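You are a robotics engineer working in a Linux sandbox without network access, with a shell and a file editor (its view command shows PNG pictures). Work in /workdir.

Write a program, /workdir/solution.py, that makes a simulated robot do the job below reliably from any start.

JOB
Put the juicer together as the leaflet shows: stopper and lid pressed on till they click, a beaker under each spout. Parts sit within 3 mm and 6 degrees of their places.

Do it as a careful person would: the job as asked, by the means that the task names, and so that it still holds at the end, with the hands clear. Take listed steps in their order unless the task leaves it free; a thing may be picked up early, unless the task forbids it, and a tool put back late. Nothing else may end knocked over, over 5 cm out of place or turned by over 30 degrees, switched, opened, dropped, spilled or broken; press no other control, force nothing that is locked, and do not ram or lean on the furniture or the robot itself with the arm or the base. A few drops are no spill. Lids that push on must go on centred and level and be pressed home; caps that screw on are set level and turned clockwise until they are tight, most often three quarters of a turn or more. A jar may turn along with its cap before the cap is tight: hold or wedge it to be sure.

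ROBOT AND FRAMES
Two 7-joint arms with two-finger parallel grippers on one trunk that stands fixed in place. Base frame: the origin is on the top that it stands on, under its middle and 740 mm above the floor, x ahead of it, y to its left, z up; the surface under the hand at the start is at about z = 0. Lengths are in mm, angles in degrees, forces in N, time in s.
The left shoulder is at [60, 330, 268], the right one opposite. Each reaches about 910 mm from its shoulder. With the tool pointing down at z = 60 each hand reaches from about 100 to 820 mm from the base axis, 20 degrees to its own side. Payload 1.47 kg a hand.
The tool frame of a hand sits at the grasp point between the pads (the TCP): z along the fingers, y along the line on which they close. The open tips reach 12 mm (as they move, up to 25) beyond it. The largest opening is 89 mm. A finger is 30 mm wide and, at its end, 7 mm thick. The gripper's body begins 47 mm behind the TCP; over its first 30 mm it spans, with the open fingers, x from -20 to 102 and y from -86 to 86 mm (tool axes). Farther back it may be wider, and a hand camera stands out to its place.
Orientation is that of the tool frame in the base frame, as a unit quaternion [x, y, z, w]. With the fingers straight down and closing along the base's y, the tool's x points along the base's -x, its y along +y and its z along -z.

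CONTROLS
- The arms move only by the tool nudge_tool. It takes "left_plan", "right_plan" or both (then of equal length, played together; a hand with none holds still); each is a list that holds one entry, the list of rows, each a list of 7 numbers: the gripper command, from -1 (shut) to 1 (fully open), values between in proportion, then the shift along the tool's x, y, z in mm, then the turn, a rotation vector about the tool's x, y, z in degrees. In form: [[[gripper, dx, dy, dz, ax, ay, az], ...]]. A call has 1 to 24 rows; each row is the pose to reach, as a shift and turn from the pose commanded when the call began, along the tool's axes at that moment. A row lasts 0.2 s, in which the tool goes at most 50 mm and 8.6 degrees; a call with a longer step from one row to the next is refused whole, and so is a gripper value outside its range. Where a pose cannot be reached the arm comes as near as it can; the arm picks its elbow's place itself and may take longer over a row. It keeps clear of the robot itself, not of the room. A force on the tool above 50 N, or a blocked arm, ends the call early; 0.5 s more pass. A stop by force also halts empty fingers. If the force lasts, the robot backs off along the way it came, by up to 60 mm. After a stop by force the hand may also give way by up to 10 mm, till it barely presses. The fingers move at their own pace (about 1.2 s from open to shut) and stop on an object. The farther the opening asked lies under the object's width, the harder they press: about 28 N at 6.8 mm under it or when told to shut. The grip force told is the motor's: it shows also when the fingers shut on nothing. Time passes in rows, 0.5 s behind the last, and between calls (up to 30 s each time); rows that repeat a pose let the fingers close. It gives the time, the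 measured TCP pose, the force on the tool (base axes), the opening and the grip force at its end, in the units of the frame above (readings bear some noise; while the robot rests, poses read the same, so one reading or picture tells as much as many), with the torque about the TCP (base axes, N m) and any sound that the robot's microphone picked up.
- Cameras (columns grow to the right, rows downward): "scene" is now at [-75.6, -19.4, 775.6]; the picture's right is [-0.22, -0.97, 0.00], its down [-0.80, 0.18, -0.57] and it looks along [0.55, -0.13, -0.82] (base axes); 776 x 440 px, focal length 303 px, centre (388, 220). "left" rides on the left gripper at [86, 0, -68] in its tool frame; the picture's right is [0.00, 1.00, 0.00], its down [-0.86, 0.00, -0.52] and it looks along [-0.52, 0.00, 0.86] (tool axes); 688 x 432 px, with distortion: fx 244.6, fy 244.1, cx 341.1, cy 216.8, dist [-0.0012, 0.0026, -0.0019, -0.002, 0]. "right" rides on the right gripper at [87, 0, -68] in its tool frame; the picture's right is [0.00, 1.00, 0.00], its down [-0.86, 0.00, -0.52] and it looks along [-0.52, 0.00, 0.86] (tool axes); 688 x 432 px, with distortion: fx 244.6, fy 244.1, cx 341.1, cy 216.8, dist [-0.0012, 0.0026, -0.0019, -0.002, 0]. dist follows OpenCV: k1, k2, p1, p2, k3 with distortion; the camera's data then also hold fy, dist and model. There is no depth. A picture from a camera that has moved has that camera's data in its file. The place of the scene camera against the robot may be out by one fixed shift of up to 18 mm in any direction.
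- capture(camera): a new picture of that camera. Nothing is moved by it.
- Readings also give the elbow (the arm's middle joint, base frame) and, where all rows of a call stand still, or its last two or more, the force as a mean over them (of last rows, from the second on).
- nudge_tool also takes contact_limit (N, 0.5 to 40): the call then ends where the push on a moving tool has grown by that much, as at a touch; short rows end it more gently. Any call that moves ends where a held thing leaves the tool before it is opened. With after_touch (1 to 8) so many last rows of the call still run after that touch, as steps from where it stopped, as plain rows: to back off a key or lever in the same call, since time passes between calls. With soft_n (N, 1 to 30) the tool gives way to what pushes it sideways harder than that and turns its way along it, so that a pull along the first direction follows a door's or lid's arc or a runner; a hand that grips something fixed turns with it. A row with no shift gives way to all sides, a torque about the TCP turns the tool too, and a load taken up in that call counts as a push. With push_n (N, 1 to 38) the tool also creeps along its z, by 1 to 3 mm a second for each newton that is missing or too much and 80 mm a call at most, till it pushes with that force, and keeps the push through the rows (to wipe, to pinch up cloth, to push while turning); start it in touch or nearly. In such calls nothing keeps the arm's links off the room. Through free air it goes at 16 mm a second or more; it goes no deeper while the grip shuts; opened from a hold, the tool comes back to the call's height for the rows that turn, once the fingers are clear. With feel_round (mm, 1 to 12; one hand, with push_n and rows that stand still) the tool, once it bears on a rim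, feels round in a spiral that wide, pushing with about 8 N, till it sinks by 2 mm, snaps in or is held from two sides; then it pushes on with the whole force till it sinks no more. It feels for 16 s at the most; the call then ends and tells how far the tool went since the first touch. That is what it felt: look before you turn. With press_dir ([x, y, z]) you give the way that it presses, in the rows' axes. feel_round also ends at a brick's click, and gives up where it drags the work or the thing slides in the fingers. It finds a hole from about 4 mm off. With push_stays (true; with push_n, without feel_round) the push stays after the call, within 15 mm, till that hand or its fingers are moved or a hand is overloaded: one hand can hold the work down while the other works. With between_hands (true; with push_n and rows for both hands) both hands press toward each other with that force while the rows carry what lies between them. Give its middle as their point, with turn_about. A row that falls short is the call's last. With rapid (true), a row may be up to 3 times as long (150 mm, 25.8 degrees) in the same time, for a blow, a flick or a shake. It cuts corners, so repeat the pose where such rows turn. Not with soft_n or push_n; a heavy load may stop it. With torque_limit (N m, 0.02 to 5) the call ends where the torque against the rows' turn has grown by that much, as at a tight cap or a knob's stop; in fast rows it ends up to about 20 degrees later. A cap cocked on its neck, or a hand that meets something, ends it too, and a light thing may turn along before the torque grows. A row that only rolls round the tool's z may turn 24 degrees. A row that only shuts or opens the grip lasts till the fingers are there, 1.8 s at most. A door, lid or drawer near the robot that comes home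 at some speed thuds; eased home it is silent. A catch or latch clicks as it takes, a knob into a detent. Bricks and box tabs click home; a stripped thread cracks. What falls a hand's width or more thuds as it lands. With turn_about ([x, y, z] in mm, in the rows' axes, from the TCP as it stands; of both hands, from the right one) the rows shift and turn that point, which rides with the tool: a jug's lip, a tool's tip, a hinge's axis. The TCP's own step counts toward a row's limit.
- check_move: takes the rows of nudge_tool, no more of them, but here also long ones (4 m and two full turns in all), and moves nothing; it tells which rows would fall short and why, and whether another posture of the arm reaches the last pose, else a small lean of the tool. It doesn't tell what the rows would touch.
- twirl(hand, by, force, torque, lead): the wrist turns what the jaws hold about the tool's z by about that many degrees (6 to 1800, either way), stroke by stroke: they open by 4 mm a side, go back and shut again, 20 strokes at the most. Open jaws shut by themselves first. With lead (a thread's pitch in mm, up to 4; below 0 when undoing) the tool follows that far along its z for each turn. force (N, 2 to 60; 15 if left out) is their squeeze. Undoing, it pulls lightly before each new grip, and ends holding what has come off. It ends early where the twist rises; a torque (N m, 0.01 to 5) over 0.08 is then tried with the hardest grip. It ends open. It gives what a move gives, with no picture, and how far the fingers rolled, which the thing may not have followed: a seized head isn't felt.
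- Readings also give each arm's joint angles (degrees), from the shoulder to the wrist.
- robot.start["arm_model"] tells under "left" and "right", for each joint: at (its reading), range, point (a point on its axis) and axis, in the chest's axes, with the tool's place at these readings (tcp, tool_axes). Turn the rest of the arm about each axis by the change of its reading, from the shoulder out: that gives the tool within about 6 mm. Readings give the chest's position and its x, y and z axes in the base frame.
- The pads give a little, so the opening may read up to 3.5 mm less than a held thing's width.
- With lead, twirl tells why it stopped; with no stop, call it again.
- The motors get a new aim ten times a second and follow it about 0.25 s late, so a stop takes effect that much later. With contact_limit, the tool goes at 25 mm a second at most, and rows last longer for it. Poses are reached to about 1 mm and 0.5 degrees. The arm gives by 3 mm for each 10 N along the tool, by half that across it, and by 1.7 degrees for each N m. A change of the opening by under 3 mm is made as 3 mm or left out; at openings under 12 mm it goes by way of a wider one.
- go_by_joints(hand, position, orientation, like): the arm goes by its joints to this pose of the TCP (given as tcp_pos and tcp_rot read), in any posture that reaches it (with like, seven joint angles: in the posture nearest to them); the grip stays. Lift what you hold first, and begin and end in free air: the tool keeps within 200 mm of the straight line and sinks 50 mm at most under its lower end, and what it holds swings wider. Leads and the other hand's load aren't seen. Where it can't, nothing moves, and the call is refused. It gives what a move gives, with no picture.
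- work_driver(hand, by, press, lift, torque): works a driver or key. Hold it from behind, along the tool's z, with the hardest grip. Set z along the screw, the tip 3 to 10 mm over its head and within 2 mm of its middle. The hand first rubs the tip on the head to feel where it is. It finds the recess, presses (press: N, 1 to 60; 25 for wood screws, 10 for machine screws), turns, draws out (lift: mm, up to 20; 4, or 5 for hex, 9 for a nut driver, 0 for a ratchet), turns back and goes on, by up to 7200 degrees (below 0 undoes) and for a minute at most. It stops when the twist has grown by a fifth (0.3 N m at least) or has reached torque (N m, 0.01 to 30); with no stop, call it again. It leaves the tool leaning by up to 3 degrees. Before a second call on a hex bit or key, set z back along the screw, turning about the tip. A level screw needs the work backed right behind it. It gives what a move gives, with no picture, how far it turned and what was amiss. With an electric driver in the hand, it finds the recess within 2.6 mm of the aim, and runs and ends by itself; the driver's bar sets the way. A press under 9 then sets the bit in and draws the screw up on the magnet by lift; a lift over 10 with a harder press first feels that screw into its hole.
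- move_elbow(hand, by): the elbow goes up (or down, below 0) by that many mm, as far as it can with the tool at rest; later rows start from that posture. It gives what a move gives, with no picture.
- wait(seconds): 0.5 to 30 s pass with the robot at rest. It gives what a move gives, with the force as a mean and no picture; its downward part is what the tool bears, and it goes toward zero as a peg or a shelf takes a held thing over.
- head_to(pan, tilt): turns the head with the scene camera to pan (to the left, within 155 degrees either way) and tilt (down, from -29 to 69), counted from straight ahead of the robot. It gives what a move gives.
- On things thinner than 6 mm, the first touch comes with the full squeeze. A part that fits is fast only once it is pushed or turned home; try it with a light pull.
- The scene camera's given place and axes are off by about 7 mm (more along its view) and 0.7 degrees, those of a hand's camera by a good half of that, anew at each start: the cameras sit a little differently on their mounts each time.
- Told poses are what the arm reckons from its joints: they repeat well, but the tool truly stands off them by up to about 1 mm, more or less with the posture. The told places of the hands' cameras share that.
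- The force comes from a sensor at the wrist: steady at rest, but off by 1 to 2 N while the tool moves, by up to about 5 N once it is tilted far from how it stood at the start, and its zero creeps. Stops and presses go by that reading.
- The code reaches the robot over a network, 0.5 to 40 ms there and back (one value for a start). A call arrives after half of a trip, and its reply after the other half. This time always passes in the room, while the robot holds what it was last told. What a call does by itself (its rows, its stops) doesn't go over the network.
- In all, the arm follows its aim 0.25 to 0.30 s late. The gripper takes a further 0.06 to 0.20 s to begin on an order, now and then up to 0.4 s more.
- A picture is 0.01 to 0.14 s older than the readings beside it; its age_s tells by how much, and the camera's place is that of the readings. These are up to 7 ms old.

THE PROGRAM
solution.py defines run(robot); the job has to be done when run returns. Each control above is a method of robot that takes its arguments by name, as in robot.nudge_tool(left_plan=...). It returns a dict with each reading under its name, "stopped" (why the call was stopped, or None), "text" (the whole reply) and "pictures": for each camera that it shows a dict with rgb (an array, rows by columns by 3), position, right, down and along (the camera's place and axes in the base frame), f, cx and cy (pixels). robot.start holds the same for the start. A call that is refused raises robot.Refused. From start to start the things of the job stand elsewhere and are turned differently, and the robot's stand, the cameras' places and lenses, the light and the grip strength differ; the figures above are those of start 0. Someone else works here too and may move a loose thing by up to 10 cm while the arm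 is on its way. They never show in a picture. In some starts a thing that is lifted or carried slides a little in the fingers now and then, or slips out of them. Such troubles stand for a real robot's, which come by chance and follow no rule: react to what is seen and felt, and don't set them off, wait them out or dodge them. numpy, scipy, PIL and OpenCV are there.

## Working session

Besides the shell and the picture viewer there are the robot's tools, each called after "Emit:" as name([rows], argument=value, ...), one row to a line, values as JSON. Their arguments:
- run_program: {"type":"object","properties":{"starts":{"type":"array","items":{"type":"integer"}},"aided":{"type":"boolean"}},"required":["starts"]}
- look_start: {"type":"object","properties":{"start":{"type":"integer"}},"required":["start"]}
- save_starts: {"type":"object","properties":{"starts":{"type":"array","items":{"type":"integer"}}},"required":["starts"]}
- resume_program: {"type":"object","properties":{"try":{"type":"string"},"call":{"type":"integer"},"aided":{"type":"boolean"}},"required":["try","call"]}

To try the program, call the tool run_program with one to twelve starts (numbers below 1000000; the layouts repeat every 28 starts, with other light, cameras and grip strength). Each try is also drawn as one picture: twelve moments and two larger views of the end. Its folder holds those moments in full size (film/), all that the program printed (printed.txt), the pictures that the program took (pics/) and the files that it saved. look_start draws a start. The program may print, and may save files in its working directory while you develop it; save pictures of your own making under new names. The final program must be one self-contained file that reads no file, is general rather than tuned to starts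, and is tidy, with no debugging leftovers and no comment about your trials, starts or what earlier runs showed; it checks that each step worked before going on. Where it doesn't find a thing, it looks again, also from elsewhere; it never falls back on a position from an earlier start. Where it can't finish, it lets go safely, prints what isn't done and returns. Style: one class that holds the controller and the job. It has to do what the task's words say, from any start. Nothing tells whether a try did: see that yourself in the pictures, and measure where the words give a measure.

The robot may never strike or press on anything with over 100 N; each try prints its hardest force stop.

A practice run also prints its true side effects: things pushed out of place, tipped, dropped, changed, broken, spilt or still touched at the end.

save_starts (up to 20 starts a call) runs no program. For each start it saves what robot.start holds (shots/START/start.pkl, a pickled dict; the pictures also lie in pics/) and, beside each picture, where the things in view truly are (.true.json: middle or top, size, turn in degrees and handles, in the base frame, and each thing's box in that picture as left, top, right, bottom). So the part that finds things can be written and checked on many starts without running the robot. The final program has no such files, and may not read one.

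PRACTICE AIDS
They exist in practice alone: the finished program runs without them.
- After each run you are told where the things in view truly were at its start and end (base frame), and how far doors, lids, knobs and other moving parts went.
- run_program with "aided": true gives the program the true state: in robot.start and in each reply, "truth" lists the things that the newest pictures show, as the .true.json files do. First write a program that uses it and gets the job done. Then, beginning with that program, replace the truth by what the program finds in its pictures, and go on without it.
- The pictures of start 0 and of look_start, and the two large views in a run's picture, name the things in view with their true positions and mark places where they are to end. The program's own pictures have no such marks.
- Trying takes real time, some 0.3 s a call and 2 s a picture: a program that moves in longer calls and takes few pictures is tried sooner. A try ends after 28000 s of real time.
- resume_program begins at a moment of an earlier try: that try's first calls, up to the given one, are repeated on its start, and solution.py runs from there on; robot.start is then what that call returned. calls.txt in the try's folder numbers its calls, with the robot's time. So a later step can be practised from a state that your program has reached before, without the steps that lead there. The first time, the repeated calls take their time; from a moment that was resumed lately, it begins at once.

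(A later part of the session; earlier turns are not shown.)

```bash
cd /workdir; ls; ls src dev dev/old/v1; wc -l src/*.py dev/*.py; cat src/a_geom.py
```

```text
dev
pics
runs
shots
solution.py
src
start0
dev:
__pycache__
build.py
dbg.py
dv.py
exp_self.py
kin0.py
lib0.py
m1.py
m2.py
m3.py
m4.py
mont.py
old
t1.py
t10.py
t11.py
t12.py
t2.py
t3.py
t4.py
t5.py
t6.py
t7.py
t8.py
t9.py
truth.py
vis0.py
x5.json

dev/old/v1:
a_geom.py
b_model.py
c_vis.py
d_job.py

src:
a_geom.py
b_model.py
c_vis.py
d_job.py
    80 src/a_geom.py
   326 src/b_model.py
   459 src/c_vis.py
   665 src/d_job.py
     6 dev/build.py
    41 dev/dbg.py
    42 dev/dv.py
    22 dev/exp_self.py
    29 dev/kin0.py
    80 dev/lib0.py
    12 dev/m1.py
    15 dev/m2.py
    17 dev/m3.py
     9 dev/m4.py
    14 dev/mont.py
    15 dev/t1.py
     6 dev/t10.py
    27 dev/t11.py
    39 dev/t12.py
    58 dev/t2.py
    21 dev/t3.py
    15 dev/t4.py
    24 dev/t5.py
    18 dev/t6.py
    14 dev/t7.py
    17 dev/t8.py
    35 dev/t9.py
     8 dev/truth.py
    75 dev/vis0.py
  2189 total
"""Puts the juicer together as its leaflet shows.

The hand cameras find the parts by their colours and outlines. Every part is looked at again before it is
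taken, in the hand, and in its seat. Grasps are chosen by reach and by the room round the hand.
Lengths are in mm, angles in degrees, and poses are 4 x 4 matrices in the base frame.
"""
from functools import lru_cache
from types import SimpleNamespace as Record

import cv2
import numpy as np
from scipy import linalg, ndimage
from scipy.spatial.transform import Rotation


# ---------------------------------------------------------------- poses

def pose(position=(0, 0, 0), turn=(0, 0, 0)):
    """Pose(s) from a position and a rotation vector."""
    position, turn = np.broadcast_arrays(np.asarray(position, float), np.asarray(turn, float))
    result = np.zeros(position.shape[:-1] + (4, 4))
    result[..., :3, :3] = Rotation.from_rotvec(turn.reshape(-1, 3), degrees=True).as_matrix().reshape(
        turn.shape + (3,))
    result[..., :3, 3] = position
    result[..., 3, 3] = 1
    return result


def upright(x=0, y=0, z=0, yaw=0):
    x, y, z, yaw = np.broadcast_arrays(x, y, z, yaw)
    return pose(np.stack([x, y, z], -1), np.stack([0 * yaw, 0 * yaw, yaw], -1))


def raised(frame, height):
    return upright(z=height) @ frame


def inverse(frame):
    return np.linalg.inv(frame)


def twist(frame):
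    """Position and rotation vector of a pose, as six numbers."""
    return np.r_[frame[:3, 3], Rotation.from_matrix(frame[:3, :3]).as_rotvec(degrees=True)]


def carry(frame, points):
    """Points given in a frame (or in each of several), seen from outside."""
    return points @ np.swapaxes(frame[..., :3, :3], -1, -2) + frame[..., None, :3, 3]


def level_axes(frame, point):
    """The base's axes at a point, seen from a frame."""
    return inverse(frame) @ pose(point)


def yaw_of(frame):
    return np.degrees(np.arctan2(frame[..., 1, 0], frame[..., 0, 0]))


def tilt_of(frame):
    return np.degrees(np.arccos(np.clip(frame[2, 2], -1, 1)))


def wrap(angle, period=360):
    return (angle + period / 2) % period - period / 2


def norm(vectors):
    return np.linalg.norm(vectors, axis=-1)


def circle(radius, z, x=0, y=0, count=36):
    angle = np.linspace(0, 2 * np.pi, count, endpoint=False)
    return np.c_[x + radius * np.cos(angle), y + radius * np.sin(angle), np.full(count, z)]


def corners(box):
    return np.array([[x, y, z] for x in box[0:2] for y in box[2:4] for z in box[4:6]], float)
```

```bash
cd /workdir; cat src/b_model.py
```

```text
# ---------------------------------------------------------------- the parts

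def shape(lathes, boxes=(), spots=(), lines=()):
    """A part as turned profiles (x, y, [(radius, height), ...]), boxes and coloured spots."""
    walls = [(x, y, *a, *b) for x, y, profile in lathes for a, b in zip(profile, profile[1:])]
    rings = [(x, y, *point) for x, y, profile in lathes for point in dict.fromkeys(profile) if point[0]]
    lines = list(lines) + [(c[i], c[i | bit]) for c in map(corners, boxes)
                           for i in range(8) for bit in (1, 2, 4) if not i & bit]
    return Record(walls=walls, rings=rings, lines=lines, boxes=list(boxes), spots=list(spots))


def streak(start, end, count):
    return np.linspace(start, end, count)


# A part's frame stands under its axis. The tower of the base, the key of the bowl and the tab of the lid
# lie along +y, the juice spout along +x and the wipers of the cage along x.
SHAPES = {
    'base': shape([(0, 0, [(73, 0), (74, 82), (65.5, 118), (65.5, 126), (61.5, 126), (58.6, 118), (0, 118)]),
                   (0, 0, [(6.6, 118), (6.6, 148), (0, 148)])],
                  [(-17, 17, 66, 87.7, 118, 198), (-15, 15, 74, 86, 20, 118)],
                  [('red', circle(35, 119, count=16)), ('dark', streak((-12, 83, 199), (12, 83, 199), 8))]),
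    'bowl': shape([(0, 0, [(8.3, 4), (54.4, 4), (56.4, 62), (59.5, 62), (57.8, 0)]),
                   (87, 0, [(10.5, 27), (10.5, 40.2), (7.8, 40.2), (7.8, 27)])],
                  [(-4.5, 4.5, 59.4, 75.3, 8, 54.7), (-105, -59.4, -15, 15, 9, 31)],
                  [('dark', streak((-70, 0, 32), (-100, 0, 32), 6)), ('dark', streak((0, 65, 55), (0, 71, 55), 3)),
                   ('dark', streak((66, 0, 28), (102, 0, 28), 6)), ('glass', circle(30, 5, count=12))]),
    'stopper': shape([(0, 0, [(0, 0), (6, 0), (6.5, 10), (10.9, 10), (10.8, 25.5), (0, 25.5)])],
                     spots=[('orange', circle(6, 26, count=8)), ('orange', circle(11.2, 18, count=8))]),
    'cage': shape([(0, 0, [(53.4, 55), (53.6, 71), (50.3, 71), (49.3, 55)]),
                   (0, 0, [(51.5, 0), (53, 8.7), (46.9, 8.7), (46.7, 0)])],
                  spots=[('white', circle(52, 71.1, count=24))]
                  + [('orange', streak((x, 0, 14), (x, 0, 50), 12)) for x in (-50, 50)],
                  lines=[carry(upright(yaw=yaw), np.array([(50, y, 12), (50, y, 52)]))
                         for yaw in range(0, 360, 60) for y in (-3.5, 3.5)]),
    'strainer': shape([(0, 0, [(31.2, 0), (47.6, 65.8), (47.7, 85), (43.8, 85), (44, 65.8), (29.3, 0)])],
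                      spots=[('brown', circle(45.7, 85.1))]),
    'auger': shape([(0, 0, [(23.4, 0), (36, 52), (8.9, 72), (9, 96.5), (0, 98)])],
                   spots=[('dark', circle(24, 62, count=16))]),
    'lid': shape([(0, 0, [(64.5, 0), (60.1, 52.6), (0, 52.6)]),
                  (0, -28, [(23.1, 52.6), (23.2, 115), (20.7, 115)])],
                 [(-4.5, 4.5, 64, 75.6, 4, 22)],
                 [('red', streak((0, 67, 22.1), (0, 73, 22.1), 4)), ('glass', circle(45, 53, count=12))]),
    'pusher': shape([(0, 0, [(18.1, 0), (19.4, 60), (24.8, 60), (24.5, 77.3), (0, 77.3)])],
                    spots=[('dark', circle(r, z, count=12)) for r, z in ((20, 78), (25, 68), (19.5, 25))]),
    'beaker': shape([(0, 0, [(25.6, 0), (28.6, 100), (25.8, 100), (23, 4), (0, 4)])],
                    spots=[('white', circle(27.2, 100.1))]),
}

# The outline of the wide open fingers in the tool's frame, by which a hand camera is set true.
SHAPES['fingers'] = shape([], lines=[np.multiply(line, (1, side, 1)) for side in (-1, 1) for line in (
    [(-14.5, 44.5, 8), (-14.5, 44.5, -23)], [(-12, 44.5, 10.2), (12, 44.5, 10.2)], [(15, 52, 10), (15, 52, -3)],
    [(15, 52.8, -7), (15, 52.8, -26)], [(-15, 48, -28.4), (-15, 51, -28.4)])])

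# The circle by which a part is first spotted: its height and radius, and a colour and the radius it shows at.
MARKS = {
    'base': (126, 65, 'red', 35), 'bowl': (4, 54.4, 'glass', 30), 'stopper': (25.5, 10.8, 'orange', 6),
    'cage': (71, 52, 'white', 52), 'strainer': (85, 45.7, 'brown', 45.7), 'auger': (52, 36, 'dark', 24),
    'lid': (52.6, 60, 'glass', 45), 'pusher': (77.3, 24.5, 'dark', 16), 'beaker': (100, 27.2, 'white', 27.2),
}

# What a hand has to keep clear of: tubes (x, y, inner and outer radius, z from, to) and boxes.
SOLIDS = {
    'base': ([(0, 0, 0, 74, 0, 92), (0, 0, 0, 71, 92, 108), (0, 0, 0, 67, 108, 126), (0, 0, 0, 7, 126, 148)],
             [(-17, 17, 66, 88, 20, 198), (-20, 20, -79, -70, 25, 60)]),
    'bowl': ([(0, 0, 55.5, 59.5, 0, 62), (0, 0, 0, 58, 0, 4), (87, 0, 0, 10.5, 27, 40)],
             [(-4.5, 4.5, 59, 75.5, 8, 55), (-105, -59, -15, 15, 9, 31), (59, 107, -9.5, 9.5, 8.5, 27.5)]),
    'stopper': ([(0, 0, 0, 11, 0, 26)], []),
    'cage': ([(0, 0, 49.5, 53.6, 0, 71)], []),
    'strainer': ([(0, 0, 43.8, 47.7, 50, 85), (0, 0, 0, 43, 0, 50)], []),
    'auger': ([(0, 0, 0, 9, 70, 98), (0, 0, 0, 24, 60, 70), (0, 0, 0, 37, 0, 60)], []),
    'lid': ([(0, -28, 0, 23.2, 52, 115), (0, 0, 0, 63, 0, 52.6)], [(-4.5, 4.5, 60, 76, 0, 22)]),
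    'pusher': ([(0, 0, 0, 25, 60, 78), (0, 0, 0, 19.5, 0, 60)], []),
    'beaker': ([(0, 0, 25.6, 28.6, 0, 100)], []),
    'column': ([(0, 0, 0, 64, 0, 20), (0, 0, 0, 50, 20, 210)], []),
    'post': ([(0, 0, 0, 47, 0, 105), (0, 0, 0, 26, 105, 800)], []),
    'table': ([], [(-900, 900, -1500, 1500, -500, 0)]),
}

# How a part is taken: the middle of the grip, how deep the tips go, the radii of pinches at a rim (0 is a grip
# across), the width between the pads, the openings to come and to leave with, and the leans allowed.
GRIPS = {
    'bowl': Record(at=(0, 0, 52), depth=20, radii=(-56.7, 56.7), width=5.5, come=24, leave=17, leans=(0, -15, 15)),
    'stopper': Record(at=(0, 0, 19), depth=13, radii=(0,), width=21.5, come=40, leave=31, leans=(0, -15, 15, -30, 30)),
    'cage': Record(at=(0, 0, 66), depth=10, radii=(-50.7, 50.7), width=6, come=22, leave=16, leans=(0, -10, 10)),
    'strainer': Record(at=(0, 0, 79.5), depth=11, radii=(-44.4, 44.4), width=6, come=22, leave=16, leans=(0, -8, 8)),
    'auger': Record(at=(0, 0, 88), depth=19, radii=(0,), width=18, come=38, leave=30, leans=(0, -15, 15, -30, 30)),
    'lid': Record(at=(0, -28, 100), depth=30, radii=(0,), width=47, come=68, leave=60, leans=(0, -15, 15, -30, 30)),
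    'pusher': Record(at=(0, 0, 69.5), depth=16, radii=(0,), width=49, come=68, leave=62,
                     leans=(0, -15, 15, -30, 30, -45, 45)),
    'beaker': Record(at=(0, 0, 89), depth=22, radii=(0,), width=56, come=74, leave=68,
                     leans=(0, -15, 15, -30, 30, -45, 45, -60, 60)),
}

STEEP_LEANS = (-90, -75, -60, -45, -30, 30, 45, 60, 75, 90)     # for a part that has fallen over

# How a part that has fallen over can lie: two points (radius, height) of its outline that touch the table.
LYING = {
    'stopper': [((10.9, 10), (10.8, 25.5)), ((10.8, 25.5), (0, 25.5))],
    'cage': [((53, 9), (53.6, 71))],
    'strainer': [((31.2, 0), (47.6, 65.8))],
    'auger': [((23.4, 0), (37, 50)), ((37, 50), (9, 96))],
    'pusher': [((18.1, 0), (24.8, 60)), ((24.5, 77.3), (0, 77.3))],
    'beaker': [((25.6, 0), (28.6, 100))],
}

# How a beaker is pushed with the corners of both finger tips: the opening, where they touch, and the leans.
PUSH = Record(opening=28, behind=26.2, height=50, leans=np.array([-50, -40, -30, -20, -10, 10, 25, 40, 55, 70]))

# The leaflet's steps: the part, what it sits on and where, and from how high above that it goes down.
STEPS = (
    ('bowl', 'base', (0, 0, 118), 97), ('stopper', 'bowl', (87, 0, 30), 45), ('cage', 'bowl', (0, 0, 5), 80),
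    ('strainer', 'bowl', (0, 0, 5.3), 92), ('auger', 'base', (0, 0, 123), 105), ('lid', 'bowl', (0, 0, 57.5), 63),
    ('pusher', 'lid', (0, -28, 54.5), 78), ('beaker', 'base', (112.7, 0, 0), 90),
    ('beaker', 'base', (-112.7, 0, 0), 90),
)
PICK_RISE = 90                                  # from how high a hand comes down on a part
TRIES = ((0, 0), (0, 0), (1.5, 0), (-1.5, 0), (0, 1.5), (0, -1.5))      # shifts to try if a part does not go in
SHOWS = 0.42                                    # the fit from which a part counts as seen
SURVEY = ((450, 90, -90), (450, 380, -90), (450, 690, -90), (330, 720, 90), (330, 400, 90), (330, 60, 90))
SNAP_TRAVEL = {'stopper': 2, 'lid': 3}          # how far above home a part may rest before it clicks

# The map of the table: its cells, and the height taken for what cannot be seen past.
GROUND = np.s_[-150:800:10, -1250:1000:10]
CLUTTER_TOP = 280

# After what turn about its axis a part looks the same again; the others are round.
PERIOD = {'base': 360, 'bowl': 360, 'lid': 360, 'cage': 180}

# Limits of log brightness, log red over green and log blue over green, all against the table's.
COLOURS = {
    'table': ((-0.9, 0.35), (-0.05, 0.045), (-0.07, 0.04)),
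    'white': ((-0.45, 1), (0.025, 0.2), (0.035, 0.2)),
    'glass': ((-0.9, -0.25), (-0.03, 0.11), (0.055, 0.22)),
    'dark': ((-4, -0.75), (-0.04, 0.3), (-0.06, 0.3)),
    'red': ((-4, -0.6), (0.42, 3), (-0.2, 0.3)),
    'orange': ((-1.4, 0.1), (0.36, 1.2), (-3, -0.22)),
    'brown': ((-1.4, -0.35), (0.13, 0.42), (-0.55, -0.06)),
}

# How far off a pose may be: three shifts and three turns.
JITTER = (0.4, 0.4, 0.4, 0.06, 0.06, 0.06)      # a told camera pose, from picture to picture
MOUNT = (5, 5, 5, 0.4, 0.4, 0.4)                # a camera on its mount
FINGERS = (0.2, 0.2, 0.4, 0.1, 0.1, 0.1)        # the open fingers in the tool's frame
STANDING = (10, 10, 0.01, 0.01, 0.01, 10)       # a part on the table
KNOWN = (1, 1, 0.01, 0.01, 0.01, 1)             # a part that was measured before
SEATED = (2, 2, 2, 1.5, 1.5, 3)                 # a part that was just let go
GRIPPED = (0.8, 0.5, 0.8, 0.7, 0.8, 1)          # a part in the fingers, about the middle of the grip
SLID = (4, 0.6, 4, 1.5, 5, 4)                   # the same after it has slid
SWUNG = (6, 0.6, 6, 2, 25, 8)                   # and after it has swung round
MOVED = (45, 45, 0.01, 0.01, 0.01, 15)          # the juicer after someone has moved it
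ASKEW = (8, 8, 10, 10, 10, 10)                  # a part that fell onto its seat

HANDS = {'right': -1, 'left': 1}                # and the side that each is on
HEADINGS = np.arange(0, 360, 15)
WRIST = 247                                     # behind the TCP
JOINT_MARGINS = np.array([5, 5, 5, 4, 20, 6, 22])
LINK_RADII = np.array([56] * 2 + [54] * 3 + [68] + [52] * 2 + [44] * 3 + [52] + [50, 45, 42])
UNFIT = 100                                     # the cost of what cannot be done


@lru_cache(maxsize=None)
def part_points(kind):
    """Points round the outside of a part."""
    tubes, boxes = SOLIDS[kind]
    return np.vstack([circle(outer, z, x, y, 16) for x, y, _, outer, z0, z1 in tubes for z in np.linspace(z0, z1, 3)]
                     + [corners(box) for box in boxes])


def middle(kind, frame):
    """The point half way up a part's axis."""
    return frame[..., :3, 3] + frame[..., :3, 2] * part_points(kind)[:, 2].max() / 2


def on_table(kind, frame):
    return middle(kind, frame)[2] < 100


def lying_poses(kind):
    """The poses in which a part can lie on the table with its middle over the origin."""
    for (r0, z0), (r1, z1) in LYING.get(kind, ()):
        frame = pose(turn=(0, np.degrees(np.arctan2(z1 - z0, r1 - r0)), 0))
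        yield upright(-middle(kind, frame)[0], 0, -frame[2, :3] @ (r0, 0, z0)) @ frame


def distance(points, kind, frame, far=100):
    """Distance of points from a part, up to a limit; below zero inside."""
    tubes, boxes = SOLIDS[kind]
    local = (points - frame[:3, 3]) @ frame[:3, :3]
    near = ((local > part_points(kind).min(0) - far) & (local < part_points(kind).max(0) + far)).all(-1)
    x, y, z = local[near].T.astype(np.float32)
    gaps = [[np.maximum(np.hypot(x - cx, y - cy) - outer, inner - np.hypot(x - cx, y - cy) if inner else -99),
             np.maximum(z0 - z, z - z1)] for cx, cy, inner, outer, z0, z1 in tubes]
    gaps += [[np.maximum(low - v, v - high) for v, low, high in zip((x, y, z), box[::2], box[1::2])] for box in boxes]
    result = np.full(near.shape, float(far))
    result[near] = np.min([np.sqrt(sum(np.maximum(g, 0) ** 2 for g in gap)) + np.minimum(np.max(gap, 0), 0)
                           for gap in gaps], 0)
    return result


# ---------------------------------------------------------------- the hand

def tip_reach(gap):
    """How far the finger tips stand beyond the TCP."""
    return 55 * np.sqrt(1 - ((gap / 2 - 9) / 55) ** 2) - 30


def finger_boxes(gap, tip=None):
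    half, tip = gap / 2, tip or tip_reach(gap)
    right = [(half, half + 8, tip - 17, tip), (half, half + 10, tip - 40, tip - 17),
             (half, half + 26, tip - 62, tip - 40), (half, half + 44, tip - 85, tip - 62)]
    return [(-15, 15, *sorted((side * a, side * b)), z0, z1) for a, b, z0, z1 in right for side in (-1, 1)]


def box_points(box, spacing):
    """Points all over a box's faces."""
    axes = [np.linspace(low, high, int(np.ceil((high - low) / spacing)) + 1) for low, high in zip(box[::2], box[1::2])]
    points = np.stack(np.meshgrid(*axes), -1).reshape(-1, 3)
    return points[((points == box[::2]) | (points == box[1::2])).any(1)]


def hand_points(gap, tip=None, spacing=15):
    """Points all over the fingers, the gripper's body, the camera and its bracket, in the tool's frame."""
    housing = [(-22, 22, -54, 54, -75, -46), (-38, 38, -50, 50, -150, -75), (-60, -38, -19, 19, -118, -75),
               (76, 112, -23, 23, -100, -60), (38, 100, -20, 20, -150, -100)]
    return np.vstack([box_points(box, spacing) for box in finger_boxes(gap, tip)]
                     + [box_points(box, 1.3 * spacing) for box in housing])


def tool_pose(position, heading, lean=0):
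    """The tool pointing down with its camera looking along a heading; a lean above zero lifts the camera."""
    lean = np.multiply.outer(lean, (0, 1, 0))
    return pose(position) @ upright(yaw=heading) @ pose(turn=lean) @ pose(turn=(0, 180, 0))


def grasps(part):
    """A part's grasps, by lean and radius and then by heading: the tool and the grip's middle in the part's frame."""
    grip = GRIPS[part.kind]
    leans = sorted({*grip.leans, *(STEEP_LEANS if tilt_of(part.pose) > 20 else ())})
    lean, radius, heading = (table.ravel() for table in np.meshgrid(leans, grip.radii, HEADINGS, indexing='ij'))
    pinches = pose(grip.at) @ upright(yaw=heading) @ upright(y=radius)
    tools = pinches @ tool_pose((0, 0, 0), 0, lean) @ upright(z=grip.depth / 2 - tip_reach(grip.width))
    return Record(tools=tools, pinches=pinches, leans=lean)


def ways_out(tools, pinches, depth, rise):
    """Ways from grips to where the hand hovers, each as six shifts of which the fourth is clear of the place.

    They begin along the part's axis, back along the tool, and to either side.
    """
    lift = np.array([0, 0, 6.0])
    clear = lift + np.stack([pinches[:, :3, 2] * (depth + 12), tools[:, :3, 2] * -45,
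                             pinches[:, :3, 0] * 55, pinches[:, :3, 0] * -55])
    hover = np.maximum(clear + lift, [-np.inf, -np.inf, rise])
    return np.stack([0 * clear, 0 * clear + lift, (lift + clear) / 2, clear, (clear + hover) / 2, hover], 2)


def push_poses(place, heading):
    """Tool poses, by lean, that touch a beaker at a place so as to push it along a heading."""
    side = np.sign(PUSH.leans)
    return (upright(*place[:2], 0, heading) @ upright(-PUSH.behind, 0, PUSH.height)
            @ tool_pose((0, 0, 0), 90 + 90 * side, PUSH.leans) @ upright(-12 * side, 0, 3 - tip_reach(PUSH.opening)))


# ---------------------------------------------------------------- the arms

def read_arm(start, hand):
    model = start['arm_model'][hand]
    chest = pose(start['chest position'])
    chest[:3, :3] = np.transpose(start['chest axes'])
    tool = pose(model['tcp'])
    tool[:3, :3] = Rotation.from_matrix(np.transpose(model['tool_axes'])).as_matrix()
    axes = np.array(model['axis']) @ chest[:3, :3].T
    return Record(at=np.array(model['at']), limits=np.array(model['range']), tool=chest @ tool,
                  points=carry(chest, np.array(model['point'])), axes=axes / norm(axes)[:, None])


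def forward(arm, joints):
    """For rows of joint angles: the tool's pose, and a point and the axis of each joint."""
    frame, points, axes = np.tile(np.eye(4), (len(joints), 1, 1)), [], []
    for point, axis, angle in zip(arm.points, arm.axes, (joints - arm.at).T):
        points.append(carry(frame, point[None])[:, 0])
        axes.append(frame[:, :3, :3] @ axis)
        frame = frame @ pose(point, angle[:, None] * axis) @ pose(-point)
    return frame @ arm.tool, np.stack(points, 1), np.stack(axes, 1)


def solve(arm, targets):
    """Joint angles that reach tool poses with the elbow straight up, and by how much they miss."""
    wrist = targets[:, :3, 3] - WRIST * targets[:, :3, 2] - arm.points[0]
    bearing = np.degrees(np.arctan2(wrist[:, 1], wrist[:, 0]))
    heading = np.degrees(np.arctan2(targets[:, 1, 1], targets[:, 0, 1])) - 90
    joints = np.tile([0, 0, 0, 100, 0, 80, 0.], (len(targets), 1))
    sense = np.sign(arm.axes[0, 2])
    joints[:, 0], joints[:, 6] = sense * bearing, wrap(sense * (bearing - heading) + 180)
    free = [0, 1, 3, 4, 5, 6]
    for _ in range(16):
        tool, points, axes = forward(arm, joints)
        turn = Rotation.from_matrix(targets[:, :3, :3] @ np.swapaxes(tool[:, :3, :3], 1, 2)).as_rotvec()
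        error = np.c_[targets[:, :3, 3] - tool[:, :3, 3], 200 * turn]
        effect = np.concatenate([np.cross(axes, tool[:, None, :3, 3] - points), 200 * axes], 2)[:, free]
        step = np.degrees(np.linalg.solve(effect @ np.swapaxes(effect, 1, 2) + 100 * np.eye(6),
                                          effect @ error[..., None])[..., 0])
        joints[:, free] += step / np.maximum(1, abs(step).max(1) / 25)[:, None]
    joints[:, 6] = wrap(joints[:, 6])
    return joints, norm(error)


def strain(arm, joints, miss):
    """A cost for postures that are stretched, out of reach or near a joint's end."""
    room = np.minimum(joints - arm.limits[:, 0], arm.limits[:, 1] - joints) - JOINT_MARGINS
    stretch = np.maximum(1 - joints[:, 3] / 70, 0)
    return UNFIT * ((miss > 1) | (room < 0).any(1)) + 3 * (np.maximum(1 - room / 15, 0) ** 2).sum(1) + 6 * stretch


def link_spheres(arm, joints):
    """Centres of the spheres, of LINK_RADII, that stand for an arm from shoulder to flange."""
    tool, points, axes = forward(arm, joints)
    shoulder, upper, elbow, wrist = points[:, 1], points[:, 2], points[:, 3], points[:, 4]
    centres = [shoulder + side * axes[:, 1] for side in (-40, 40)]
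    centres += [shoulder + share * (upper - shoulder) for share in (0.3, 0.55, 0.8)] + [elbow]
    centres += [wrist - back * axes[:, 4] for back in (300, 240, 180, 120, 60, 0)]
    centres += [tool[:, :3, 3] - back * tool[:, :3, 2] for back in (WRIST, 205, 165)]
    return np.stack(centres, 1)
```

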